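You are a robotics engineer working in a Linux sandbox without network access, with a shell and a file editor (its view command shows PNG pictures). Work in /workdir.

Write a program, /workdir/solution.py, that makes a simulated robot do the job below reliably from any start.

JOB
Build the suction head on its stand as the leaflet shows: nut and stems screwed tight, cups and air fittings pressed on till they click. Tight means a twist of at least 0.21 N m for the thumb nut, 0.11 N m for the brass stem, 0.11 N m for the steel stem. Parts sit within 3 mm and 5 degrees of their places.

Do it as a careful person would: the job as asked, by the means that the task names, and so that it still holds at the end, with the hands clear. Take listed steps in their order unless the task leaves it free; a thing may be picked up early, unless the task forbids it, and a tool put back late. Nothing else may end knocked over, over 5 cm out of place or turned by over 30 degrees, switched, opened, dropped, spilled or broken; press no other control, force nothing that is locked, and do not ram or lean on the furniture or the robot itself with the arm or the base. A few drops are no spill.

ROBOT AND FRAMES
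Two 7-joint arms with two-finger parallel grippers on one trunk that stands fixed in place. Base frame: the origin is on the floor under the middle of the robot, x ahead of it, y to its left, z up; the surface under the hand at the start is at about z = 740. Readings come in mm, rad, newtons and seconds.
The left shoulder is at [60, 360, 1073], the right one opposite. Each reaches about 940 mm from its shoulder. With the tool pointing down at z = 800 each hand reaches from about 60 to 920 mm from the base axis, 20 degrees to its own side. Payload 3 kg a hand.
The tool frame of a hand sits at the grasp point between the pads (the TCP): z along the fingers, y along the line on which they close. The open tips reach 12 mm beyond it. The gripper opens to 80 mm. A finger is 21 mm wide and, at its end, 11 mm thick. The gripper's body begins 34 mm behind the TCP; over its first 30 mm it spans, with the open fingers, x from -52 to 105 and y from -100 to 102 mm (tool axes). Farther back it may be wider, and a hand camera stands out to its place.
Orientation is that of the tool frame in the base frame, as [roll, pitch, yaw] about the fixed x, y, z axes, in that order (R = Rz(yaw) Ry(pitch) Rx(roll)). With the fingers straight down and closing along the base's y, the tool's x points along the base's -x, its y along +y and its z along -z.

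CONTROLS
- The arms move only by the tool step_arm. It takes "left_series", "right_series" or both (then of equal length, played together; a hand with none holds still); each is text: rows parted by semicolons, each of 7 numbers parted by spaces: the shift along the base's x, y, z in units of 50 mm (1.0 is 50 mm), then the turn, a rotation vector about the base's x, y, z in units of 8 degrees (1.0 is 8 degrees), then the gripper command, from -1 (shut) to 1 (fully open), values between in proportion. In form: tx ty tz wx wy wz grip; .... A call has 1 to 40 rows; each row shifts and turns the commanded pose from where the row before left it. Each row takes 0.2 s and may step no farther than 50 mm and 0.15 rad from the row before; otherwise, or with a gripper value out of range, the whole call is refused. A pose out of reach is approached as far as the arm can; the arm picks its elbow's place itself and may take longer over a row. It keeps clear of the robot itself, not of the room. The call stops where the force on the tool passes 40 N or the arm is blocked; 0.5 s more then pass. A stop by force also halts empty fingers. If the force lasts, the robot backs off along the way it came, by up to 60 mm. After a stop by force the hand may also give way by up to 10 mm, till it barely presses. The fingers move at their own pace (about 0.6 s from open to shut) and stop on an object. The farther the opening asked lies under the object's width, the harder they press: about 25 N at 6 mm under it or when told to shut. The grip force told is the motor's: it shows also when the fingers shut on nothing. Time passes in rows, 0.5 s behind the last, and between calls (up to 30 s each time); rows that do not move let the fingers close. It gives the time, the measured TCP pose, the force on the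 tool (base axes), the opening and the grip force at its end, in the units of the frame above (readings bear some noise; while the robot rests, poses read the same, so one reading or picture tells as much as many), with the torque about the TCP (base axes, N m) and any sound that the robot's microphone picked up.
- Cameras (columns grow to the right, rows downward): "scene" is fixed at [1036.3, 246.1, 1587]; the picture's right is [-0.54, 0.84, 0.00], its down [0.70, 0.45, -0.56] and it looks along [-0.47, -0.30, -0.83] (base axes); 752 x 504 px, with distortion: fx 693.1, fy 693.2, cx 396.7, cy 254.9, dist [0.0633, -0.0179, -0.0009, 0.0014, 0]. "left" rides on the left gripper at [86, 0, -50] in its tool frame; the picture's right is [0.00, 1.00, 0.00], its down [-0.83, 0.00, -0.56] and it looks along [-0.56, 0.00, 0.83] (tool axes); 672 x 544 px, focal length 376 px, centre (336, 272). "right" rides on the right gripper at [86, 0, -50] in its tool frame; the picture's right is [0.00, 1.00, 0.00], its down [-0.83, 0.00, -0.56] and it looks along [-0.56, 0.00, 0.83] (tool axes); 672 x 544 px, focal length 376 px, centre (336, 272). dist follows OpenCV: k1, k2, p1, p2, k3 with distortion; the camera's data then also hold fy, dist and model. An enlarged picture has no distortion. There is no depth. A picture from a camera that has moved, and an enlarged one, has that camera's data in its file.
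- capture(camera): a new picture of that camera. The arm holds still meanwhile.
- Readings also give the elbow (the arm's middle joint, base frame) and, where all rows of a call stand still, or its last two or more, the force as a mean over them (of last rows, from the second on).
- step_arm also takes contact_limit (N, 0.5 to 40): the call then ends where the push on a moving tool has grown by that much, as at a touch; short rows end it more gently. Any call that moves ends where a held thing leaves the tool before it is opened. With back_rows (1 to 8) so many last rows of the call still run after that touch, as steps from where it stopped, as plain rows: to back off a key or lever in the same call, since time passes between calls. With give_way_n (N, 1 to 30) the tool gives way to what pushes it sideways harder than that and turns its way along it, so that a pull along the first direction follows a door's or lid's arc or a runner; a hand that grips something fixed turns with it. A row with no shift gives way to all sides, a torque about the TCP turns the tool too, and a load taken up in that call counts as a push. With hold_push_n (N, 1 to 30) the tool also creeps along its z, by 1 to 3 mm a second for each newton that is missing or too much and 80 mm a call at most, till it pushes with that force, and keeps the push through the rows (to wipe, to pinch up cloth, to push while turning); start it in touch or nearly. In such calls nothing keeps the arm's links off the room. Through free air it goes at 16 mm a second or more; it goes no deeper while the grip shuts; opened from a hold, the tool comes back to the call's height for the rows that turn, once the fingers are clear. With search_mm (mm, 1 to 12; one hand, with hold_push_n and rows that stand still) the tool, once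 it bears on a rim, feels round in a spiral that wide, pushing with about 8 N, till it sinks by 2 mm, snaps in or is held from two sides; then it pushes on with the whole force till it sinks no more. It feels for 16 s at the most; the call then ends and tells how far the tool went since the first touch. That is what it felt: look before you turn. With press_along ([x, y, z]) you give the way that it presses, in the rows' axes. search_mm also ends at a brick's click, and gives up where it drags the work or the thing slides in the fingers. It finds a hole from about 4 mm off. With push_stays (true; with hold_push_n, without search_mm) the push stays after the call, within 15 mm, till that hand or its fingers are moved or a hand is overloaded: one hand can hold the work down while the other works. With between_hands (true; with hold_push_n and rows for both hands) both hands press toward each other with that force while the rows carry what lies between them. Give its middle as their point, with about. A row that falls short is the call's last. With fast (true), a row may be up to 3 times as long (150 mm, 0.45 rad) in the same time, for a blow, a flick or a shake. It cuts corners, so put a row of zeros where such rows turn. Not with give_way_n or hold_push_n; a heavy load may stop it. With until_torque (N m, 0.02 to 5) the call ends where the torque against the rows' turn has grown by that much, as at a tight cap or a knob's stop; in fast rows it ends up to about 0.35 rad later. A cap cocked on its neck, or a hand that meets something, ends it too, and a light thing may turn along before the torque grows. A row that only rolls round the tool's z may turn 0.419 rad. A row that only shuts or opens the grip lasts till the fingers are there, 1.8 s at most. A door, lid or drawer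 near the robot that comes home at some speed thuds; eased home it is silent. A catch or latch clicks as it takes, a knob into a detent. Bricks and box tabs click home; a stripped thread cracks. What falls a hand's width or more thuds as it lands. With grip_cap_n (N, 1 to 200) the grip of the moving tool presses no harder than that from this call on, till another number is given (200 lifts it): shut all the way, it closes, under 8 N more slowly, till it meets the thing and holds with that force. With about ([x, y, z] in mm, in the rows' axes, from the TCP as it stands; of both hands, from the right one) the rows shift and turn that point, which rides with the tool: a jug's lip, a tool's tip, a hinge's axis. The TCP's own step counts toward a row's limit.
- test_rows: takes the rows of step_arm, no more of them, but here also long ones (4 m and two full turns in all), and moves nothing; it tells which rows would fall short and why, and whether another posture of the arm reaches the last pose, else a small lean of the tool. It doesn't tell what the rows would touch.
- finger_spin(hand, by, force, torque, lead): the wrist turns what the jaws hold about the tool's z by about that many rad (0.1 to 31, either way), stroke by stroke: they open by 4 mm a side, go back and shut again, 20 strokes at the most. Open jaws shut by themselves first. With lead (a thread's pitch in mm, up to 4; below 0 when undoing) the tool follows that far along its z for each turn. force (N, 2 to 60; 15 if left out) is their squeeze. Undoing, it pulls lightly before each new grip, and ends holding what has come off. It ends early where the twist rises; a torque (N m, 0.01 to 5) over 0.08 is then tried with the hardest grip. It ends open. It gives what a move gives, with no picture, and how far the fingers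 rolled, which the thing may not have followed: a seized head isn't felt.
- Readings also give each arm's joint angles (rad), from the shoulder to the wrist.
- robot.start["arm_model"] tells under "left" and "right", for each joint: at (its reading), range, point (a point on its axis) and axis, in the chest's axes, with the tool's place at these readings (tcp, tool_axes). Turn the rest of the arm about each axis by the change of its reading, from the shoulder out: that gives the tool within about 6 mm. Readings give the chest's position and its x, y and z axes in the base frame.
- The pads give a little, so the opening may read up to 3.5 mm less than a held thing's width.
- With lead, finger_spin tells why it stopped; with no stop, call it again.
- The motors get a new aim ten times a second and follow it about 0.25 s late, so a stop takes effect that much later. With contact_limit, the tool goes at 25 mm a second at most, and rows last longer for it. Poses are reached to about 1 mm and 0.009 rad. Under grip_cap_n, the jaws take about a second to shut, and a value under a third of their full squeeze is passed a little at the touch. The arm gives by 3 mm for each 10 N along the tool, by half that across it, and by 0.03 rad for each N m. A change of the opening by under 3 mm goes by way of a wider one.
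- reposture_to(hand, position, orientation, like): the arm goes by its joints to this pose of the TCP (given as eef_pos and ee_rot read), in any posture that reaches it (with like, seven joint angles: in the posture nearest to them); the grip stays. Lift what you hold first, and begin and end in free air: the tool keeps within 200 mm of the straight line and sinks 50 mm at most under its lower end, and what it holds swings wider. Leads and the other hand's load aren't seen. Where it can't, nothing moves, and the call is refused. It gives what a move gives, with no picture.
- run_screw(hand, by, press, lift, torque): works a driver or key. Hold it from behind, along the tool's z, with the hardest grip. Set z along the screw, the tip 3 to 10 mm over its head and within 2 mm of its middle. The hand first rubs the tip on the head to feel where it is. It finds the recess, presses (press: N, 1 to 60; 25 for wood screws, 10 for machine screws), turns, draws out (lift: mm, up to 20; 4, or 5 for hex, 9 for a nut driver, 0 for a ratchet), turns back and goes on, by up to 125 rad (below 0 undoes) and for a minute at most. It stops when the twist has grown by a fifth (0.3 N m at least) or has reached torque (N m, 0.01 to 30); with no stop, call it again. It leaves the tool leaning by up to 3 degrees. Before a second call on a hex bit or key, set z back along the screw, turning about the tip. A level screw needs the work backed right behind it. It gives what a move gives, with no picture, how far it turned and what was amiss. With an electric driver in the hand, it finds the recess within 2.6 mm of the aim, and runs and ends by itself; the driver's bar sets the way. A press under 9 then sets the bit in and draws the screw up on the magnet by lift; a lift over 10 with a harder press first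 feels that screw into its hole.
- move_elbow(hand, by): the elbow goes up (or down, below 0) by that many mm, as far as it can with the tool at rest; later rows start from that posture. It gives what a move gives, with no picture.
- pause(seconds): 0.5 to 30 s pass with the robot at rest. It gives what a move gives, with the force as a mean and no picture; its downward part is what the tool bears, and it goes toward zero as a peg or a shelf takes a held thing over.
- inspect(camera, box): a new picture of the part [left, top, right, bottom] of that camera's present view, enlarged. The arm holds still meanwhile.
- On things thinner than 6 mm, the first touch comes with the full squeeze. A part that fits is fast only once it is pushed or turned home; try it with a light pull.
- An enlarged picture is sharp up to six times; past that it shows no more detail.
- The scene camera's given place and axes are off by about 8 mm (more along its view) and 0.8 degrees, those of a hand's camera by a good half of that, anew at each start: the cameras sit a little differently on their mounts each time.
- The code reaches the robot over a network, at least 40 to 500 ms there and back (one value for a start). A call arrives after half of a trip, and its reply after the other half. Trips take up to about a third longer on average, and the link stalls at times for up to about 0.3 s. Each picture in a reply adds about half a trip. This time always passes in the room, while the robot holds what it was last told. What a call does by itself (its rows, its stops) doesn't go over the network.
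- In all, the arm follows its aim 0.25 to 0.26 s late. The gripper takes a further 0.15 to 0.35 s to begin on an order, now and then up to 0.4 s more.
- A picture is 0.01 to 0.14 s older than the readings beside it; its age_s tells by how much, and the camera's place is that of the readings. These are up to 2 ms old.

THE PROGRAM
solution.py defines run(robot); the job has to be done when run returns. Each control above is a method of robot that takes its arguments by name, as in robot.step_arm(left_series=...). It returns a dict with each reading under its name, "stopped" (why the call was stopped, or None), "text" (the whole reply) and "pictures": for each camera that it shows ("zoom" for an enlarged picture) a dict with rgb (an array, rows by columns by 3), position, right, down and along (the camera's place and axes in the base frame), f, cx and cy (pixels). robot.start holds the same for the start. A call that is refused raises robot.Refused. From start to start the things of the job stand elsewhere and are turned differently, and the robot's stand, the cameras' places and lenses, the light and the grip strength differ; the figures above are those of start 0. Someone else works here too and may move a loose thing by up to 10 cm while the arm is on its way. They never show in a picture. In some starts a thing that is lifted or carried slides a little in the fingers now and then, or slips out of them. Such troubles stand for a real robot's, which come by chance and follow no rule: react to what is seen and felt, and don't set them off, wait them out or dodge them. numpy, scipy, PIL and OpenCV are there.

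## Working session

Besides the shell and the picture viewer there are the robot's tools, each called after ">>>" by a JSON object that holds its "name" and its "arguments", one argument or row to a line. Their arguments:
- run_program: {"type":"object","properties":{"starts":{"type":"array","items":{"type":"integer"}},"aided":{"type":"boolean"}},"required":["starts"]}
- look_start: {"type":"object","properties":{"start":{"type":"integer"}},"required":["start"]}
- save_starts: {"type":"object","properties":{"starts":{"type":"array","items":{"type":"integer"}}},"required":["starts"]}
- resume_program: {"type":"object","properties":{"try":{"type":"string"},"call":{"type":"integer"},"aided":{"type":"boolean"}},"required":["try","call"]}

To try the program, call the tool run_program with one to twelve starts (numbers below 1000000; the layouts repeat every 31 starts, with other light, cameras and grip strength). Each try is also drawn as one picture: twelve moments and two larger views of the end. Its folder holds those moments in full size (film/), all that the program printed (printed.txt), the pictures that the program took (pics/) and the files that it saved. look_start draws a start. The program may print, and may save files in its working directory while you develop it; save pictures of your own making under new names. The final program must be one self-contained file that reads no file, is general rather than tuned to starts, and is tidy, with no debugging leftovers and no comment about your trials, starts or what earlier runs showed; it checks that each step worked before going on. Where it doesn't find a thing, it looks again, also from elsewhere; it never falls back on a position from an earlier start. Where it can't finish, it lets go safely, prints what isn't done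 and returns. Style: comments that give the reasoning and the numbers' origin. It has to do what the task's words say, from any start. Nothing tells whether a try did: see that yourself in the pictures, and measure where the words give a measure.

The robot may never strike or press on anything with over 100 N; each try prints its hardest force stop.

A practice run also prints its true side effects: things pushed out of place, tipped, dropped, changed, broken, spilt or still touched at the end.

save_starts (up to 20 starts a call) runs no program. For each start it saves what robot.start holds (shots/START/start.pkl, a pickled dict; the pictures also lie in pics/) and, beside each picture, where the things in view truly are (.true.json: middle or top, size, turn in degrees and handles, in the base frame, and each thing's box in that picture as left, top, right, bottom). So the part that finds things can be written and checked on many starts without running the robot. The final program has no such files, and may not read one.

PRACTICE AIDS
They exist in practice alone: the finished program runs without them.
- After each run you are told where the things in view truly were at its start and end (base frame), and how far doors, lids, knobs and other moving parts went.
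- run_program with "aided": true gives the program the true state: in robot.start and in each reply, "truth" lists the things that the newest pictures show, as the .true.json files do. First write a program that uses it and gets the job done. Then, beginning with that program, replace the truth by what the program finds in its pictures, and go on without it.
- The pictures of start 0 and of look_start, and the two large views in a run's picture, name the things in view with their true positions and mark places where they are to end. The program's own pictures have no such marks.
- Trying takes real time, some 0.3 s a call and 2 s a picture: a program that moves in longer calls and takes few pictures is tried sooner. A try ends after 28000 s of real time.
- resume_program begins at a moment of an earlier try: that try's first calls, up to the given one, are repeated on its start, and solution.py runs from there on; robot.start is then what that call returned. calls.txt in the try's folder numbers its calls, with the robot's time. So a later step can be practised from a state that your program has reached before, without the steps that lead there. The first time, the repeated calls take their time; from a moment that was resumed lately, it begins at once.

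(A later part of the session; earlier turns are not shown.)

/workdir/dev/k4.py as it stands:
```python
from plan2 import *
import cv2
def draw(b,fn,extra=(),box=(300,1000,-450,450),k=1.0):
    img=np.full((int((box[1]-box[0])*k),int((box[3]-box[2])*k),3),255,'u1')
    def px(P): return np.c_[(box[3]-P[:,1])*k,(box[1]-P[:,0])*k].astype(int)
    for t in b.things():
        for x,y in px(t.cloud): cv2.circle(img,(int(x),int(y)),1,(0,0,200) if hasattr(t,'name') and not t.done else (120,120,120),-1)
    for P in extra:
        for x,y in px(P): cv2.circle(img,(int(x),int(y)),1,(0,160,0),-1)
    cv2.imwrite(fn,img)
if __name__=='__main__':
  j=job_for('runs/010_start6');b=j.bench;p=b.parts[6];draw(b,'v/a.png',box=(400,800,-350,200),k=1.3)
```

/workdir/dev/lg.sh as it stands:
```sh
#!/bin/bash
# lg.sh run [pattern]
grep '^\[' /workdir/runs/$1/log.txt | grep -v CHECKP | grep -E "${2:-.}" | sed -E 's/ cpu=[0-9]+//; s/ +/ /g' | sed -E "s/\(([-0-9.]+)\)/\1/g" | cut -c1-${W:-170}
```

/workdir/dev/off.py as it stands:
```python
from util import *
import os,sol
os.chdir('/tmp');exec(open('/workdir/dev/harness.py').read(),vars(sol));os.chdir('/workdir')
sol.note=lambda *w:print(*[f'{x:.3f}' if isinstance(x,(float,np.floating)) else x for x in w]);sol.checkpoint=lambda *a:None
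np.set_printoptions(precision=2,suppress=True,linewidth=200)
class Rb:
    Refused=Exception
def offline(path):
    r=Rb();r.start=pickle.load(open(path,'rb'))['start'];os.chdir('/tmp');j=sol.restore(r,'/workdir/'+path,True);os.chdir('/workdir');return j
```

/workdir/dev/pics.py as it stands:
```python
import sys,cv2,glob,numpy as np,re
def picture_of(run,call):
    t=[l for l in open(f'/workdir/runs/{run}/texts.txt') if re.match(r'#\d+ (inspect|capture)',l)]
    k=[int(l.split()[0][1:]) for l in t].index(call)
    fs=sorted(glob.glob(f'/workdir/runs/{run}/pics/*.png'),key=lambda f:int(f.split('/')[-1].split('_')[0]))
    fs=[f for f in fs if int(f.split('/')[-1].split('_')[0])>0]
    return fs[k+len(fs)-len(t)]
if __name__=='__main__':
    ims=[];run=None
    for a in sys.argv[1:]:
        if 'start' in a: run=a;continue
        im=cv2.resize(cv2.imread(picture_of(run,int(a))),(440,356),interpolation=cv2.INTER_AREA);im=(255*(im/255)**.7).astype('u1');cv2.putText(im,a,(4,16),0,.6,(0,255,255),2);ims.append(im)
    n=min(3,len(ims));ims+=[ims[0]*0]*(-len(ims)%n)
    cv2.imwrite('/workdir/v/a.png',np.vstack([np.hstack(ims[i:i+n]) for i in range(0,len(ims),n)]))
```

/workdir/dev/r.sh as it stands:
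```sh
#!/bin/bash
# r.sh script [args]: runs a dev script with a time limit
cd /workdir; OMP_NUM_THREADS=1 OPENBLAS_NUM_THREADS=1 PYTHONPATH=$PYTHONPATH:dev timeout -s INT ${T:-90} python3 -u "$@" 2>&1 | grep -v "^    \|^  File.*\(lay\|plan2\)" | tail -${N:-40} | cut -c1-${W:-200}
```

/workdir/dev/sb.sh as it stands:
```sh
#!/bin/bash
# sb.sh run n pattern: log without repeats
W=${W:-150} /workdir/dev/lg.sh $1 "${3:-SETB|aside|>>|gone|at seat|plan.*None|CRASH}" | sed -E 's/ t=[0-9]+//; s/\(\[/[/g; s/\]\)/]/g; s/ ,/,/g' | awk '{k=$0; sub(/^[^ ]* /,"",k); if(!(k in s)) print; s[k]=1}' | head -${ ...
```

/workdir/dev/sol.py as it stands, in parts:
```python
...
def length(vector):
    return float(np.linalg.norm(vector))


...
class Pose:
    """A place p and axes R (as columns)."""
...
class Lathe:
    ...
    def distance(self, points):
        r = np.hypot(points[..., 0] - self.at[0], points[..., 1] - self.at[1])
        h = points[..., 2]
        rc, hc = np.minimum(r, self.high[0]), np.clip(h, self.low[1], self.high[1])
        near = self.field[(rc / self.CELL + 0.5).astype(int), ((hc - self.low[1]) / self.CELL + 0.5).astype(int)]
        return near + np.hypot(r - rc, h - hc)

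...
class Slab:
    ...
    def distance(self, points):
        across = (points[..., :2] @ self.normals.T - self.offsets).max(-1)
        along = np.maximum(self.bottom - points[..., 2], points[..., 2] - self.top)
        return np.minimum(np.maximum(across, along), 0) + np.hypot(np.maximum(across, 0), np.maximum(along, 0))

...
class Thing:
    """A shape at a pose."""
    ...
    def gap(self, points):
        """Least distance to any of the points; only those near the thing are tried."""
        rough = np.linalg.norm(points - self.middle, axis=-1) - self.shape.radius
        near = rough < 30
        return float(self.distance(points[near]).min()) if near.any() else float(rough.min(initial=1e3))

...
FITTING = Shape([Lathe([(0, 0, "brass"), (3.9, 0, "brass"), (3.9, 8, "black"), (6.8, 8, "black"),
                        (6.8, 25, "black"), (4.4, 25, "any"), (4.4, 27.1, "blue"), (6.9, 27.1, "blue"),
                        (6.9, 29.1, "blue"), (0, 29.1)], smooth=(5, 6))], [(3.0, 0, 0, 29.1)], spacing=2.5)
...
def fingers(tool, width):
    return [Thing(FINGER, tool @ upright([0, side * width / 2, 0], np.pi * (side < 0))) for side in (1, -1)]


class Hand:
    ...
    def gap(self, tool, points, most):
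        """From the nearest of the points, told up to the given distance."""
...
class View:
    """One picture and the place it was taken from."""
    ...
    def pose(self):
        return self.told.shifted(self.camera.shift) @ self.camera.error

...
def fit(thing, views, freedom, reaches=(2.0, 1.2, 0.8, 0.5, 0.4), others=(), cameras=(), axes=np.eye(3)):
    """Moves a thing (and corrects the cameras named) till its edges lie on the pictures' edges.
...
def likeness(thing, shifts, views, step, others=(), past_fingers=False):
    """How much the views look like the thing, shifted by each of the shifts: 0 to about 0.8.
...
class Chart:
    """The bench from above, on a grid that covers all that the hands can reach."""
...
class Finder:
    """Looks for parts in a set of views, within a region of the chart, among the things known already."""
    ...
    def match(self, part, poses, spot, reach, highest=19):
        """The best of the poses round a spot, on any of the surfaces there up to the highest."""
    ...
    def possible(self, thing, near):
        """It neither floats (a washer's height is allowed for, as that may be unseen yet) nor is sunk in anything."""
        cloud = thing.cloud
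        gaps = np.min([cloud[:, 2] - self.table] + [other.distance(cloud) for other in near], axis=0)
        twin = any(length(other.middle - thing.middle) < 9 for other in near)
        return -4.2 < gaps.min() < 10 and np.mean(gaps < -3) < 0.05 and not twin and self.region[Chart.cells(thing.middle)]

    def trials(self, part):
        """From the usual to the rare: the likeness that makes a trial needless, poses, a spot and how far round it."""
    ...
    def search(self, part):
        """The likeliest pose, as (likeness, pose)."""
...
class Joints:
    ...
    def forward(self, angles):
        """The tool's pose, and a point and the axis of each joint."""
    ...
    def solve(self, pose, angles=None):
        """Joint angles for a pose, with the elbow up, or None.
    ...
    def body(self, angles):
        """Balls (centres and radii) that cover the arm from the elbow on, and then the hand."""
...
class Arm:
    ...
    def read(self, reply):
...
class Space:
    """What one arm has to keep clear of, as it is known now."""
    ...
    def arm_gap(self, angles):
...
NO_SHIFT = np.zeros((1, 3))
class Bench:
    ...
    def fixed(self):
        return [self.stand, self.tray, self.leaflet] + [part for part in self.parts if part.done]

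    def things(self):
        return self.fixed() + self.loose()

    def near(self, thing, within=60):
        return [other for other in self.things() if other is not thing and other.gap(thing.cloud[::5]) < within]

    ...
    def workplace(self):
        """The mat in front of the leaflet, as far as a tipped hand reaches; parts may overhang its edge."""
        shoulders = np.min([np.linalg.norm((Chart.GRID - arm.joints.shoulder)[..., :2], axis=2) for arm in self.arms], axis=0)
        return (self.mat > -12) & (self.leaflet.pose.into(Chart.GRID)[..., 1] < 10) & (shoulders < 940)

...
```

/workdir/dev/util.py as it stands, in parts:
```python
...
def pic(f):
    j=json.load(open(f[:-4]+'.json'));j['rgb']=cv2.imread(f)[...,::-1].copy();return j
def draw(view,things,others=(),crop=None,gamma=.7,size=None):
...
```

View /workdir/v/b.png

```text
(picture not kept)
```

```bash
cd /workdir; cat src/30_vision.py src/35_search.py
```

```text
# ---------------------------------------------------------------------------
# Vision: models are laid over the pictures and moved till their edges meet those seen.
# ---------------------------------------------------------------------------

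class Camera:
    """What is learnt about one camera: how it really sits on its mount, and its colour cast."""

    def __init__(self):
        self.error, self.cast, self.known = Pose(), None, False
        self.shift, self.shifts = np.zeros(3), []

    def compare(self, told, expected):
        """The place told with a picture lies up to 1 mm, always the same way, from where the tool's reading puts it."""
        if not self.known:
            self.shifts.append(expected - told)
            self.shift = np.mean(self.shifts, axis=0)

    def balance(self, views):
        """Takes the colour cast from the mat. False if too little of that shows."""
        colours = [colour for colour in (mat_colour(view.rgb) for view in views) if colour is not None]
        if colours:
            self.cast = np.median(colours, axis=0)
        return bool(colours)


class View:
    """One picture and the place it was taken from."""

    def __init__(self, picture, camera, screens=()):
        u, _, v = np.linalg.svd(np.column_stack([picture[key] for key in ("right", "down", "along")]))
        self.told = Pose(picture["position"], u @ v)
        self.camera, self.screens = camera, list(screens)
        self.f = float(picture["f"])
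        self.centre = np.array([picture["cx"], picture["cy"]], float) - 0.5
        self.rgb = cv2.GaussianBlur(picture["rgb"].astype(np.float32), (0, 0), 0.8)
        self.size = np.array(self.rgb.shape[1::-1])
        self.sketches = {}

    @property
    def pose(self):
        return self.told.shifted(self.camera.shift) @ self.camera.error

    @property
    def tool(self):
        return self.told.shifted(self.camera.shift) @ LENS.inverse()

    def pixels(self, points):
        local = self.pose.into(points)
        return local[..., :2] / np.maximum(local[..., 2:], 1e-3) * self.f + self.centre

    def holds(self, pixels, margin=2):
        return ((pixels >= margin) & (pixels <= self.size - 1 - margin)).all(-1)

    def scale(self, point):
        """Pixels to the mm at a point."""
        return self.f / max(self.pose.into(point)[2], 1.0)

    def outline(self, thing, others=(), screened=True):
        """The thing's edge points that this view should show, their pixels, and the edges' normals there."""
        eye = self.pose.p
        points, tangents = thing.shape.edges(thing.pose.into(eye))
        points, tangents = thing.pose.out(points), tangents @ thing.pose.R.T
        pixels = self.pixels(points)
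        keep = self.holds(pixels)
        keep[keep] = in_sight(points[keep], eye, [thing, *others, *self.screens * screened])
        return points[keep], pixels[keep], self.normals(points[keep], tangents[keep])

    def normals(self, points, tangents):
        return unit(self.pixels(points + 0.2 * tangents) - self.pixels(points))[:, ::-1] * [1, -1]


def mosaic(tiles):
    """One picture from two rows of two. The exposure differs between pictures, so it is matched at the seams."""
    def below(upper, lower):
        return np.concatenate([upper, lower * np.median((upper[-1] + 1) / (lower[0] + 1))])

    rows = [below(*(tile["rgb"].swapaxes(0, 1).astype(np.float32) for tile in row)).swapaxes(0, 1) for row in tiles]
    return dict(tiles[0][0], rgb=np.ascontiguousarray(below(*rows)))


def sample(image, pixels):
    """An image's values at a 2-d array of pixel positions."""
    return cv2.remap(image, pixels.astype(np.float32), None, cv2.INTER_LINEAR, borderMode=cv2.BORDER_REPLICATE)


def edge_offsets(view, pixels, normals, reach):
    """How far along each normal (pixels) the nearest clear edge lies, and how clear it is (0 to 1)."""
    steps = np.arange(-np.ceil(reach) - 2, np.ceil(reach) + 2.1)
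    lines = pixels[:, None] + normals[:, None] * steps[:, None]
    along = (normals[:, ::-1] * [1, -1])[:, None]
    profile = sum(sample(view.rgb, lines + along * side) for side in (-2, -1, 0, 1, 2)) / 5
    slope = np.linalg.norm(profile[:, 2:] - profile[:, :-2], axis=2)
    # Contrast counts against the brightness round it, so that black on dark grey is an edge too.
    contrast = slope / (profile[:, 1:-1].mean(2) + 30)
    clear = contrast / (contrast + 0.1)
    peaks = (slope[:, 1:-1] >= slope[:, :-2]) & (slope[:, 1:-1] >= slope[:, 2:])
    best = (peaks * clear[:, 1:-1] * np.exp(-0.7 * (steps[2:-2] / reach) ** 2)).argmax(1) + 1
    rows = np.arange(len(best))
    a, b, c = slope[rows, best - 1], slope[rows, best], slope[rows, best + 1]
    fraction = np.clip(0.5 * (a - c) / np.minimum(a - 2 * b + c, -1e-6), -0.5, 0.5)
    return steps[1:-1][best] + fraction, np.where(peaks[rows, best - 1] & (b > 3), clear[rows, best], 0)


def fit(thing, views, freedom, reaches=(2.0, 1.2, 0.8, 0.5, 0.4), others=(), cameras=(), axes=np.eye(3)):
    """Moves a thing (and corrects the cameras named) till its edges lie on the pictures' edges.

    freedom: how far the thing may plausibly be off, as mm along and rad about the axes.
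    reaches: how far (mm) an edge is looked for, round by round.
    Returns the share of its edges that were found in the pictures."""
    first, count, share = thing.pose, 6 + 6 * len(cameras), 0.0
    pivot = thing.shape.middle
    # A hand camera's mount is off by about 5 mm and 0.5 degrees (task sheet).
    stiffness = np.diag(1 / np.maximum(np.r_[freedom, ([6.0] * 3 + [0.012] * 3) * len(cameras)], 1e-4) ** 2)
    stiffness[:6, :6] = np.kron(np.eye(2), axes) @ stiffness[:6, :6] @ np.kron(np.eye(2), axes).T
    for reach in reaches:
        rows, gaps, weights, widths, total = [], [], [], [], 0
        for view in views:
            points, pixels, normals = view.outline(thing, others)
            if len(points) < 6:
                continue
            scale, pose = view.scale(thing.middle), view.pose
            width = max(reach * scale, 2.0)
            offsets, clear = edge_offsets(view, pixels, normals, width)
            local = pose.into(points)
            slope = np.c_[normals, -(normals * local[:, :2]).sum(1) / local[:, 2]] * (view.f / local[:, 2:])
            outer = slope @ pose.R.T
            row = np.zeros((len(points), count))
            row[:, :6] = np.c_[outer, np.cross(points - thing.middle, outer)]
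            if view.camera in cameras:
                k = 6 + 6 * cameras.index(view.camera)
                row[:, k:k + 6] = np.c_[-slope, np.cross(slope, local)]
            # Neighbouring edge points err together, so each counts as good to 0.4 mm plus a pixel only.
            rows.append(row)
            gaps.append(offsets)
            weights.append(clear / (0.4 * scale + 1) ** 2)
            widths.append(np.full(len(points), width))
            total += len(points)
        if not rows:
            return 0.0
        rows, gaps, weights, widths = map(np.concatenate, (rows, gaps, weights, widths))
        drift = np.concatenate([thing.middle - first.out(pivot), turn_of(thing.pose.R @ first.R.T)]
                               + [np.r_[camera.error.p, turn_of(camera.error.R)] for camera in cameras])
        step = np.zeros(count)
        for tightness in (1.0, 1.5, 2.0, 2.5):
            trust = weights / (1 + (tightness * (gaps - rows @ step) / widths) ** 2) ** 2
            step = np.linalg.solve((rows.T * trust) @ rows + stiffness,
                                   (rows.T * trust) @ gaps - stiffness @ drift)
        thing.pose = thing.pose.turned(step[3:6], thing.middle).shifted(step[:3])
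        for k, camera in enumerate(cameras, 1):
            camera.error = camera.error @ Pose(step[6 * k:6 * k + 3], turn(step[6 * k + 3:6 * k + 6]))
        share = float(((weights > 0) & (np.abs(gaps - rows @ step) < 0.75 * widths)).sum() / total)
    return share


def fit_with_camera(thing, views, freedom, camera, others=()):
    """A camera may be off by more than the thing's edges lie apart, so the fit is begun from several sides."""
    first, best = thing.pose, (0.0, thing.pose, Pose())
    for shift in ((0, 0, 0), (7, 0, 0), (-7, 0, 0), (0, 7, 0), (0, -7, 0), (0, 0, 7), (0, 0, -7)):
        thing.pose, camera.error = first, Pose(shift)
        share = fit(thing, views, freedom, (10, 7, 5, 3, 2, 1.5, 1), others, [camera])
        best = max(best, (share, thing.pose, camera.error), key=lambda match: match[0])
        if share > 0.8:
            break
    share, thing.pose, camera.error = best
    return share


def ramp(value, zero, one):
    return np.clip((value - zero) / (one - zero), 0, 1)


def mat_colour(rgb):
    """The mat's colour in a picture, or None if little of it shows. It is the one large green area."""
    a, b = np.log((rgb[..., 0] + 4) / (rgb[..., 1] + 4)), np.log((rgb[..., 2] + 4) / (rgb[..., 1] + 4))
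    green = (a + b < -0.27) & (a < -0.05) & (b < 0.08) & (a > -0.55) & (rgb[..., 1] > 40)
    return np.median(rgb[green], axis=0) if green.mean() > 0.05 else None


class Sketch:
    """A picture made smaller and turned into evidence, from 0 to 1, for edges and for colours."""

    WAYS = 8

    def __init__(self, view, shrink):
        self.shrink = shrink
        rgb = cv2.resize(view.rgb, None, fx=1 / shrink, fy=1 / shrink, interpolation=cv2.INTER_AREA)
        self.size = np.array(rgb.shape[1::-1])
        light = cv2.blur(rgb.mean(2), (3, 3))[..., None] + 30
        dx, dy = (cv2.Sobel(rgb, cv2.CV_32F, *order) / (4 * light) for order in ((1, 0), (0, 1)))
        slopes = np.array([np.linalg.norm(dx * np.cos(a) + dy * np.sin(a), axis=2)
                           for a in np.arange(self.WAYS) * np.pi / self.WAYS], np.float32)
        slopes /= slopes + 0.12
        # An edge that crosses the model's edge speaks against it.
        self.edges = (slopes - 0.6 * np.roll(slopes, self.WAYS // 2, 0)).astype(np.float16)
        self.busy = slopes.max(0)
        # Beside white, the mat has 0.78 of the red and 0.915 of the blue: that undoes the colour cast.
        plain = (rgb / view.camera.cast * [0.78, 1, 0.915] + 0.05).astype(np.float32)
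        a, b = np.log(plain[..., 0] / plain[..., 1]), np.log(plain[..., 2] / plain[..., 1])
        light, yellowness = plain.mean(2), -b / np.maximum(a, 0.05)
        neutral = ramp(a, -0.19, -0.1) * ramp(a, 0.3, 0.18) * ramp(np.abs(b), 0.35, 0.22)
        self.colours = {
            "mat": ramp(a, -0.1, -0.17) * ramp(b, 0.1, 0.02) * ramp(b, -0.35, -0.25),
            "blue": ramp(b - a, 0.4, 0.65) * ramp(b, 0.05, 0.2),
            "red": ramp(a, 0.2, 0.45) * ramp(yellowness, 0.4, 0.2),
            "orange": ramp(a, 0.15, 0.3) * ramp(yellowness, 0.12, 0.3) * ramp(yellowness, 2.2, 1.5),
            "brass": ramp(b, -0.25, -0.45) * ramp(yellowness, 1.4, 2.2),
            "black": np.maximum(neutral * ramp(light, 0.85, 0.5), ramp(light, 0.36, 0.24) * ramp(a, 0.4, 0.2)),
            "slate": neutral * ramp(light, 1.3, 1.0) * ramp(light, 0.25, 0.4),
            "steel": neutral * ramp(light, 0.1, 0.3),
            "grey": neutral * ramp(light, 0.65, 0.9),
            "pale": neutral * ramp(light, 0.8, 1.1)}
        self.colours = {name: (255 * evidence).astype(np.uint8) for name, evidence in self.colours.items()}
        self.open = np.ones(rgb.shape[:2], np.uint8)
        for screen in view.screens:
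            hull = cv2.convexHull((view.pixels(screen.cloud) / shrink).astype(np.int32))
            cv2.fillConvexPoly(self.open, hull, 0)

    def colour(self, name):
        return self.colours[name] / np.float32(255)

    def cells(self, pixels, moves=0):
        """Row and column of full-size pixels."""
        cells = ((pixels.astype(np.float32) + 0.5 + moves) / self.shrink).astype(np.int32)
        return np.clip(cells[..., 1], 0, self.size[1] - 1), np.clip(cells[..., 0], 0, self.size[0] - 1)


def sketch(view, point, step):
    """The view's sketch in which a pixel is about two thirds of a search step (mm) at the point."""
    grade = max(0, round(2 * np.log2(view.scale(point) * step / 1.5)))
    if grade not in view.sketches:
        view.sketches[grade] = Sketch(view, 2 ** (grade / 2))
    return view.sketches[grade]


def likeness(thing, shifts, views, step, others=(), past_fingers=False):
    """How much the views look like the thing, shifted by each of the shifts: 0 to about 0.8.
    Views in which a finger covers the place are left out, unless it is looked for between the fingers."""
    total, count = np.zeros(len(shifts)), np.zeros(len(shifts))
    for view in views:
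        spots, eye = view.pixels(thing.middle + shifts), view.pose.p
        seen = view.holds(spots, min(8, thing.shape.radius) * view.scale(thing.middle))
        drawn = sketch(view, thing.middle, step)
        if not past_fingers:
            seen &= drawn.open[drawn.cells(spots)] > 0
        if not seen.any():
            continue
        moves = (spots[seen] - view.pixels(thing.middle))[:, None].astype(np.float32)
        points, tangents, faces, colours = thing.shape.look(thing.pose.into(eye))
        points, tangents, faces = thing.pose.out(points), tangents @ thing.pose.R.T, thing.pose.out(faces)
        covers = [*others, *view.screens * past_fingers]
        edge, face = (in_sight(some, eye, covers) & view.holds(view.pixels(some)) for some in (points, faces))
        face &= colours != "any"
        if edge.sum() < 10:
            continue
        normals = view.normals(points[edge], tangents[edge])
        ways = np.round(np.arctan2(normals[:, 1], normals[:, 0]) * Sketch.WAYS / np.pi).astype(int) % Sketch.WAYS
        edges = drawn.edges[(ways, *drawn.cells(view.pixels(points[edge]), moves))].mean(1, dtype=np.float32)
        paint = sum(drawn.colours[colour][drawn.cells(view.pixels(faces[face & (colours == colour)]), moves)].sum(1)
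                    for colour in set(colours[face])) / max(255 * face.sum(), 1)
        # Edges alone are everywhere, so they count in full only where the colour is right too.
        weight = min(1, 0.1 + 1.5 * edge.mean())
        total[seen] += weight * (np.maximum(edges, 0) * (0.3 + 0.7 * paint) + 0.2 * paint)
        count[seen] += weight
    return total / (count + 0.2)


def square(reach, step):
    """Level shifts on a grid."""
    line = np.arange(-round(reach / step), round(reach / step) + 1) * step
    return np.array([(x, y, 0.0) for x in line for y in line])


def best_match(shape, poses, shifts, views, step, others=(), past_fingers=False):
    """The best of all poses with all shifts, as (likeness, pose)."""
    best = (-1.0, None)
    for pose in poses:
        scores = likeness(Thing(shape, pose), shifts, views, step, others, past_fingers)
        if scores.max() > best[0]:
            best = (float(scores.max()), pose.shifted(shifts[scores.argmax()]))
    return best


class Chart:
    """The bench from above, on a grid that covers all that the hands can reach."""

    CELL = 2.0
    X, Y = np.arange(200, 1060, CELL), np.arange(-620, 620, CELL)
    GRID = np.stack(np.meshgrid(X, Y, [0.0], indexing="ij"), -1)[:, :, 0]

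    @classmethod
    def layers(cls, views, colour, height):
        """For each view, the evidence for a colour at that height; masked where the view doesn't show the place."""
        layers = []
        for view in views:
            drawn = sketch(view, view.pose.out([0, 0, view.pose.p[2] - height]), 2.5)
            lens = np.array([[view.f, 0, view.centre[0]], [0, view.f, view.centre[1]], [0, 0, drawn.shrink]])
            corner = view.pose.into([cls.X[0], cls.Y[0], height])
            mapping = lens @ np.column_stack([view.pose.R[1] * cls.CELL, view.pose.R[0] * cls.CELL, corner])
            shown, evidence = (cv2.warpPerspective(image, mapping, (len(cls.Y), len(cls.X)),
                                                   flags=cv2.INTER_LINEAR | cv2.WARP_INVERSE_MAP)
                               for image in (drawn.open, drawn.colour(colour)))
            layers.append(np.ma.masked_array(evidence, shown == 0))
        return np.ma.array(layers)

    @classmethod
    def colour(cls, views, colour, height):
        """What lies at that height shows in every view; a thing at another height in some only."""
        layers = cls.layers(views, colour, height)
        return (layers.mean(0) + layers.min(0)).filled(0) / 2

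    @classmethod
    def peaks(cls, chart, size, least, most):
        """The middles of patches of about that size that stand out from their surroundings, best first."""
        smooth = np.subtract(*(share * cv2.GaussianBlur(chart.astype(np.float32), (0, 0), spread * size / cls.CELL)
                               for share, spread in ((1, 0.3), (0.7, 0.8))))
        tops = np.argwhere((smooth >= ndimage.maximum_filter(smooth, max(3, round(size / cls.CELL)))) & (smooth > least))
        tops = tops[np.argsort(-smooth[tuple(tops.T)])]
        spots = []
        for top in tops:
            if len(spots) < most and all(length(cls.GRID[tuple(top)] - spot) > size / 2 for spot in spots):
                spots.append(cls.GRID[tuple(top)])
        return spots

    @classmethod
    def cells(cls, points):
        cells = np.round((points[..., :2] - [cls.X[0], cls.Y[0]]) / cls.CELL).astype(int)
        return np.clip(cells[..., 0], 0, len(cls.X) - 1), np.clip(cells[..., 1], 0, len(cls.Y) - 1)
```

```bash
cd /workdir; cat >> dev/off.py <<'E'
from pics import picture_of
def views(run,calls,cam,width=80):
    V=[]
    for c in calls:
        v=View(pic(picture_of(run,c)),cam);v.screens=fingers(v.tool,width);V.append(v)
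    return V
E
cat > dev/f6.py <<'E'
from off import *
run='036_start52';j=offline(f'runs/{run}/state_167.pkl');b=j.bench;V=views(run,(169,171,173),b.arms[0].camera)
p=b.parts[10];F=Finder(V,b.things(),b.table,b.workplace()&(np.linalg.norm((Chart.GRID-[613,44,0])[...,:2],axis=2)<135))
for e,*t in list(F.trials(p))[:12]:
    s,q=F.match(p,*t);print(t[1],len(t[0]),round(s,2),q and q.p)
T=Thing(FITTING,Pose([613,44,749.2]));print(likeness(T,NO_SHIFT,V,2,b.near(T)),likeness(T,NO_SHIFT,V,3.5));print(fit(T,V,[3,3,2,0,0,0]),T.pose.p,likeness(T,NO_SHIFT,V,2,b.near(T)),F.possible(T,b.near(T,25)))
print([(q.name,q.pose.p) for q in b.parts if q.pose and length(q.middle-T.middle)<60])
cv2.imwrite('v/a.png',np.hstack([draw(v,[T],crop=(T.middle,80),size=330) for v in V]))
E
dev/r.sh dev/f6.py
```

```text
[510.   102.   739.49] 1 0.0 None
[554.   146.   739.49] 1 0.0 None
[530.   122.   739.49] 1 0.0 None
[614.    44.   739.49] 1 0.0 None
[510.   102.   739.49] 19 0.0 None
[554.   146.   739.49] 19 0.0 None
[530.   122.   739.49] 19 0.0 None
[616.    42.   739.49] 19 0.0 None
[512.   -44.   739.49] 1 0.0 None
[512.   -20.   739.49] 1 0.27 [526.76 -27.32 739.44]
[512.     4.   739.49] 1 0.0 None
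[536.   -44.   739.49] 1 0.0 None
[0.61] [0.58]
0.9220430107526881 [613.88  44.43 750.03] [0.64] False
[]
```

```bash
cd /workdir; grep -A40 CRASH runs/036_start54/log.txt | grep -E "File|Error" | tail -6 | cut -c1-150; dev/sb.sh 036_start54 14 "SETB|aside|shove|gone"; echo; dev/sb.sh 036_start58 30 "SETB|aside|shove|gone|plan"
```

```text
  File "solution.py", line 1650, in seek
  File "solution.py", line 1625, in look_all_over
  File "solution.py", line 1607, in survey
  File "solution.py", line 1038, in search
  File "solution.py", line 1021, in trials
  File "solution.py", line 969, in spots
[62] aside washer 8 ('left', 0.27, [ 0., 0., -1.], [ 0., 0., 13.3], [696., 67.99, 739.65], 0.0, 0.0, (45.8, [ 0., 0., 50.]))
[64] aside washer 8 ('left', 0.33, [ 0., 0., -1.], [ 0., 0., 13.3], [696., 67.99, 739.65], 0.0, 0.0, (45.8, [ 0., 0., 50.]))
[66] SETBACK the washer isn't where it should be
[128] aside washer 8 None
[128] aside washer 24 ('right', 8.2, [ 0.68, 0., -0.73], [-6., 0., 17.24], [648.01, 50.5, 745.84], 0.4, 0.0, (35.8, [-45.57, 53.13, 2
[155] aside orange cup 8 ('right', 2.14, [ 0.39, 0., -0.92], [ 0., 0., 26.], [632., 36., 739.96], 0.0, 0.0, (37.8, [ 0., 0., 50.]))
[208] SETBACK the thumb nut doesn't get tight
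[238] aside brass stem 8 ('right', 5.34, [ 0.56, 0., -0.83], [-11., 0., 30.], [376., 4., 739.96], 0.0, 0.0, (35.6, [ 0., 0., 50.]))
[253] SETBACK the brass stem isn't where it should be
[262] gone steel stem
[262] gone black cup
[262] gone orange cup
[262] gone inner air fitting
[262] gone outer air fitting

[28] plan tool flange ('left', 0.69, [ 0.15, 0., -0.99], 0, [ 0., 0., 38.1], (21.8, [ 0., 0., 50.]), (21.8, [ 0., 0., 50.]))
[44] plan spacer ('right', 2.21, [-0.3, 0., -0.96], 0, [ 0., 0., 15.87], (65.8, [ 0., 0., 61.]), (65.8, [ 0., 0., 61.]))
[76] aside outer air fitting 8 ('left', 1.26, [ 0., 0., -1.], [ 3., 0., 26.], [ 616., -108., 740.05], 0.0, 0.0, (27.6, [ 0., 0., 50.])
[87] SETBACK the outer air fitting has slipped
[93] plan tool arm None
[93] aside tool arm 11 None
[93] aside tool arm 24 None
[93] shove tool arm None
[93] aside brass stem 8 ('right', 0.89, [ 0., 0., -1.], [ 0., 0., 31.5], [ 712., -108., 740.05], 0.0, 0.0, (35.6, [ 0., 0., 50.]))
[107] aside brass stem 8 ('right', 0.21, [ 0., 0., -1.], [ 0., 0., 31.5], [ 680., -108., 740.05], 0.0, 0.0, (35.6, [ 0., 0., 50.]))
[120] aside brass stem 8 ('right', 0.1, [ 0., 0., -1.], [ 0., 0., 31.5], [ 712., -108., 740.05], 0.0, 0.0, (35.6, [ 0., 0., 50.]))
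[146] aside tool arm 12 None
[392] aside brass stem 8 ('right', 0.2, [ 0., 0., -1.], [ 0., 0., 31.5], [ 680., -108., 740.05], 0.0, 0.0, (35.6, [ 0., 0., 50.]))
[431] aside brass stem 8 ('right', 0.09, [ 0., 0., -1.], [ 0., 0., 31.5], [ 712., -108., 740.05], 0.0, 0.0, (35.6, [ 0., 0., 50.]))
```

```bash
cd /workdir; cat > dev/f3.py <<'E'
from off import *
from k4 import draw
ims=[]
for f in sys.argv[1:]:
    run,n,k=f.split(':');b=offline(f'runs/{run}/state_{n}.pkl').bench;p=b.parts[int(k)];c=p.middle
    draw(b,'/tmp/q.png',box=(c[0]-180,c[0]+180,c[1]-180,c[1]+180),k=1.2);ims.append(cv2.imread('/tmp/q.png'))
    print(f,c,p.pose.axis,[round(t.gap(p.cloud)) for t in b.fixed()[:3]])
cv2.imwrite('v/a.png',np.hstack(ims))
E
ls runs/036_start49/*.pkl | sed 's/.*_//' | sort -n | tr '\n' ' '; dev/sb.sh 036_start49 22 "SETB|aside|shove|gone|put down|exam"; dev/r.sh dev/f3.py 036_start58:76:2 036_start58:93:2 036_start49:28:9
```

```text
28.pkl 35.pkl 44.pkl 64.pkl 75.pkl 83.pkl 100.pkl 107.pkl 118.pkl 126.pkl 143.pkl 150.pkl 166.pkl 174.pkl 190.pkl 199.pkl 207.pkl 215.pkl 223.pkl 230.pkl 238.pkl 244.pkl 258.pkl 264.pkl 270.pkl 286.pkl 292.pkl 298.pkl 311.pkl 317.pkl 323.pkl 338.pkl 345.pkl 355.pkl 361.pkl 363.pkl 482.pkl 504.pkl 565.pkl 586.pkl 592.pkl 613.pkl 619.pkl 640.pkl [244] examined outer air fitting [ 0.45 -0.16 0.48] 1.538 1.572 0.829 0.553
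[244] aside outer air fitting 8 None
[244] aside outer air fitting 24 ('right', 9.35, [1., 0., 0.03], [-8., 0., 9.2], [541.71, -86.29, 746.65], 1.57, 0.0, (27.6, [ 0., 0.
[256] put down outer air fitting [-0.2 1. -0.31] [-0.2 0.7 0.1] True
[270] examined outer air fitting [ 0.28 -0. -1.04] 1.539 1.523 0.736 0.530
[270] aside outer air fitting 24 ('right', 4.46, [-1., 0., 0.], [ 9., 0., 14.55], [594.29, -86.29, 746.65], 1.57, 0.0, (43.1, [ 0., 0.,
[281] SETBACK there is no free way for the right hand
[284] put down outer air fitting [ 0.32 -0.38 -0.01] [ 0.2 0.9 -0.2] True
[298] examined outer air fitting [ 0.59 0.08 -1.94] 1.589 1.574 0.757 0.508
[298] aside outer air fitting 24 ('right', 4.01, [ 0.72, 0., -0.7 ], [-11., 0., 19.8], [ 541.71, -214.29, 746.65], 1.57, 0.0, (27.6, (
[309] put down outer air fitting [ 0.03 -0.17 -0.95] [-0.1 -0.3 -0.4] True
[323] examined outer air fitting [ 0.07 -0.17 -0.75] 1.579 1.571 0.766 0.510
[323] aside outer air fitting 8 ('right', 6.34, [-0.87, 0., -0.5 ], [11., 0., 25.9], [ 584., -204., 739.75], 0.0, 0.0, (27.6, [ 0.,
[335] put down outer air fitting [0.43 0.03 0.88] [0.7 0.2 0.6] True
[349] SETBACK the outer air fitting has slid in the fingers
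[352] put down outer air fitting [ 0.64 1.08 -0.1 ] [-0.4 0.8 0.6] True
[355] SETBACK the outer air fitting isn't where it should be
[482] SETBACK the outer air fitting is nowhere to be seen
[504] shove outer air fitting None
[504] SETBACK there is no way to grip the outer air fitting
[592] examined outer air fitting [-2.13 1.06 -2.15] 1.819 1.765 0.303 0.226
[619] examined outer air fitting [-1.42 4.93 -2.53] 1.816 1.827 0.313 0.249
036_start58:76:2 [ 594.79 -208.44  744.48] [-0.  0.  1.] [49, 17, 33]
Traceback (most recent call last):
  File "/workdir/dev/f3.py", line 5, in <module>
  File "/workdir/dev/off.py", line 9, in offline
FileNotFoundError: [Errno 2] No such file or directory: 'runs/036_start58/state_93.pkl'
```

View /workdir/v/a.png

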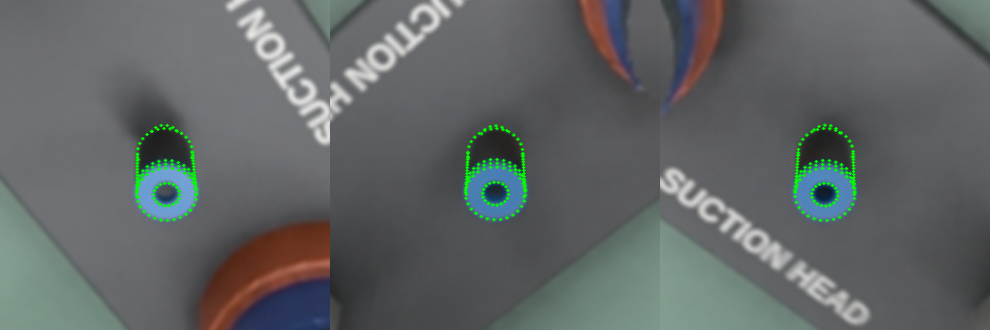

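```bash
cd /workdir; dev/r.sh dev/f3.py 036_start58:76:2 036_start58:107:2 036_start49:363:9 036_start49:338:10 ; dev/lg.sh 036_start49 | awk -F'[][ ]' '$2>=336 && $2<=363' | cut -c1-200
```

```text
036_start58:76:2 [ 594.79 -208.44  744.48] [-0.  0.  1.] [49, 17, 33]
036_start58:107:2 [ 594.79 -208.44  744.48] [-0.  0.  1.] [49, 17, 33]
036_start49:363:9 [582.93  49.99 818.3 ] [-0.  0.  1.] [38, 115, 143]
036_start49:338:10 [ 584.36 -203.88  754.3 ] [-0. -0.  1.] [110, 92, 61]
[338 t=1181] sight outer air fitting [0.02 0.09 0. ] 0.000 0.877 0.364
[338 t=1181] plan outer air fitting ('right', 8.04, ([-0.81, 0. , -0.58]), 0, ([ 8. , 0. , 23.4]), (27.6, ([ 0., 0., 50.])), (17.6, ([ 0.56, -70. , 12. ])))
[340 t=1210] sight outer air fitting [-0.05 -0.05 0. ] 0.000 0.975 0.327
[341 t=1212] >> the right forearm leant on something, up to 31 N
[342 t=1214] >> the right forearm leant on something, up to 7 N
[343 t=1215] >> the right forearm leant on something, up to 5 N
[343 t=1215] width 13.100 13.600 [-0.17 0.2 -0.15] 200
[345 t=1218] hold outer air fitting 0.000 [-0. -0. -0.02] 0.000 0.338 0.433 13.000
[345 t=1218] hold outer air fitting 28.500 [ -0. -0. -28.5] 0.000 0.078 0.244 13.000
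[348 t=1225] head [ 0.01 -0.22 -0. ] 0.009 -0.005 0.897
[349 t=1225] hold outer air fitting 0.000 [-0. 0. -0.03] -0.000 0.296 0.264 13.000
[349 t=1225] hold outer air fitting 18.000 [ 0. 0. -18.] -0.000 0.178 0.141 13.000
[349 t=1225] SETBACK the outer air fitting has slid in the fingers
[352 t=1234] put down outer air fitting [ 0.64 1.08 -0.1 ] [-0.4 0.8 0.6] True
[355 t=1238] sight outer air fitting [-0.36 -0.18 0. ] 0.000 0.902 0.187
[355 t=1238] SETBACK the outer air fitting isn't where it should be
[361 t=1248] search outer air fitting 0.372 [551.67 -59.57 741.04] 0.000
[361 t=1248] plan outer air fitting ('right', 8.3, ([-0.87, 0. , -0.5 ]), 0, ([ 6. , 0. , 27.6]), (27.6, ([ 0., 0., 50.])), (17.6, ([ -0.36, -70. , 12. ])))
[363 t=1281] sight outer air fitting [0.17 0.1 0. ] 0.000 0.907 0.218
[363 t=1281] SETBACK the outer air fitting isn't where it should be
```

View /workdir/v/a.png

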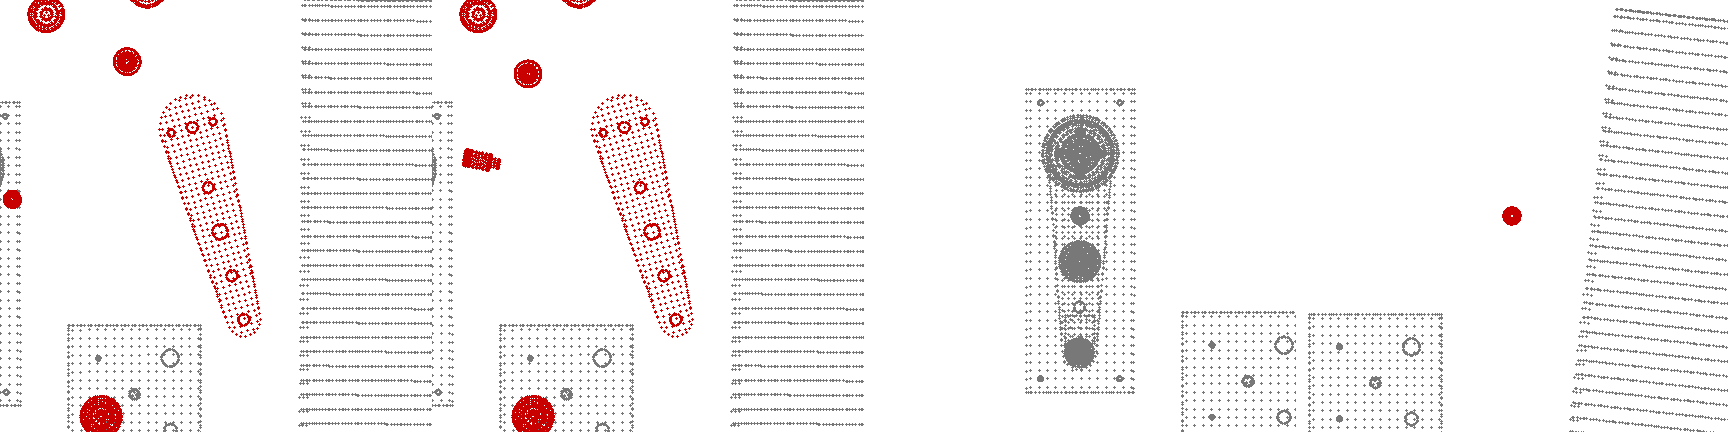

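```bash
cd /workdir; python3 dev/pics.py 036_start49 340 345 349 355 363 338; cat > dev/f7.py <<'E'
from off import *
import re
run,st=sys.argv[1],sys.argv[2];j=offline(f'runs/{run}/state_{st}.pkl');b=j.bench
for blk in ('\n'+open(f'runs/{run}/texts.txt').read()).split('\n#')[1:]:
    n=int(blk.split()[0])
    if str(n) in sys.argv[3:]:
        a=b.arms['right' in blk.split('\n')[0]];q=np.array(eval(re.search(a.name+'_joint angles: (.*)',blk).group(1)));t,P,A=a.joints.forward(q)
        C,R,k=a.joints.body(q);S=Space(b,a)
        print(n,q,t.p.round(),t.axis,'wrist',P[4].round(),'elbow',P[3].round(),'gap',round(S.arm_gap(q)),'leaf',(b.leaflet.distance(C[:k])-R[:k]).round(),'table',(C[:k,2]-R[:k]-b.table).min().round())
        print('   solve',a.joints.solve(t),re.findall('.*leant.*',blk))
E
W=300 dev/r.sh dev/f7.py 036_start49 338 339 341 342 343 344
```

```text
339 [ 0.97  0.88 -0.54  1.67 -0.26  1.36 -0.71] [ 586. -196.  813.] [-0.21 -0.78 -0.58] wrist [564. -57. 988.] elbow [ 259. -146. 1219.] gap 13 leaf [236. 250. 264. 278. 298. 319. 225. 245. 262. 264. 279. 281. 235. 282. 274. 245. 294.] table 138.0
   solve [ 0.41  0.8   0.12  1.63 -0.69  1.53 -0.45] []
341 [ 0.94  0.98 -0.51  1.62 -0.24  1.33 -0.68] [ 587. -197.  768.] [-0.21 -0.79 -0.58] wrist [567. -57. 943.] elbow [ 272. -140. 1189.] gap -8 leaf [215. 232. 249. 266. 284. 304. 205. 227. 246. 243. 260. 265. 218. 270. 266. 224. 273.] table 92.0
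   solve [ 0.43  0.9   0.1   1.58 -0.7   1.49 -0.41] ['the right forearm leant on something, up to 31 N']
342 [ 0.93  0.99 -0.5   1.62 -0.24  1.32 -0.68] [ 586. -195.  763.] [-0.21 -0.79 -0.58] wrist [565. -56. 939.] elbow [ 272. -139. 1186.] gap -10 leaf [214. 231. 248. 266. 284. 303. 204. 227. 245. 242. 259. 264. 217. 269. 266. 223. 272.] table 87.0
   solve [ 0.43  0.91  0.1   1.58 -0.7   1.49 -0.41] ['the right forearm leant on something, up to 7 N']
343 [ 0.93  0.99 -0.5   1.62 -0.24  1.32 -0.68] [ 586. -196.  763.] [-0.21 -0.79 -0.58] wrist [566. -57. 939.] elbow [ 273. -140. 1186.] gap -9 leaf [213. 230. 248. 265. 283. 303. 203. 226. 245. 241. 258. 264. 216. 269. 266. 222. 271.] table 87.0
   solve [ 0.43  0.91  0.1   1.58 -0.7   1.49 -0.41] ['the right forearm leant on something, up to 5 N']
344 [ 0.95  0.88 -0.52  1.67 -0.28  1.37 -0.7 ] [ 586. -197.  812.] [-0.21 -0.79 -0.58] wrist [564. -57. 987.] elbow [ 261. -148. 1219.] gap 13 leaf [235. 249. 263. 277. 297. 318. 225. 245. 261. 263. 278. 280. 234. 280. 273. 244. 293.] table 136.0
   solve [ 0.41  0.8   0.12  1.63 -0.7   1.54 -0.44] []
```

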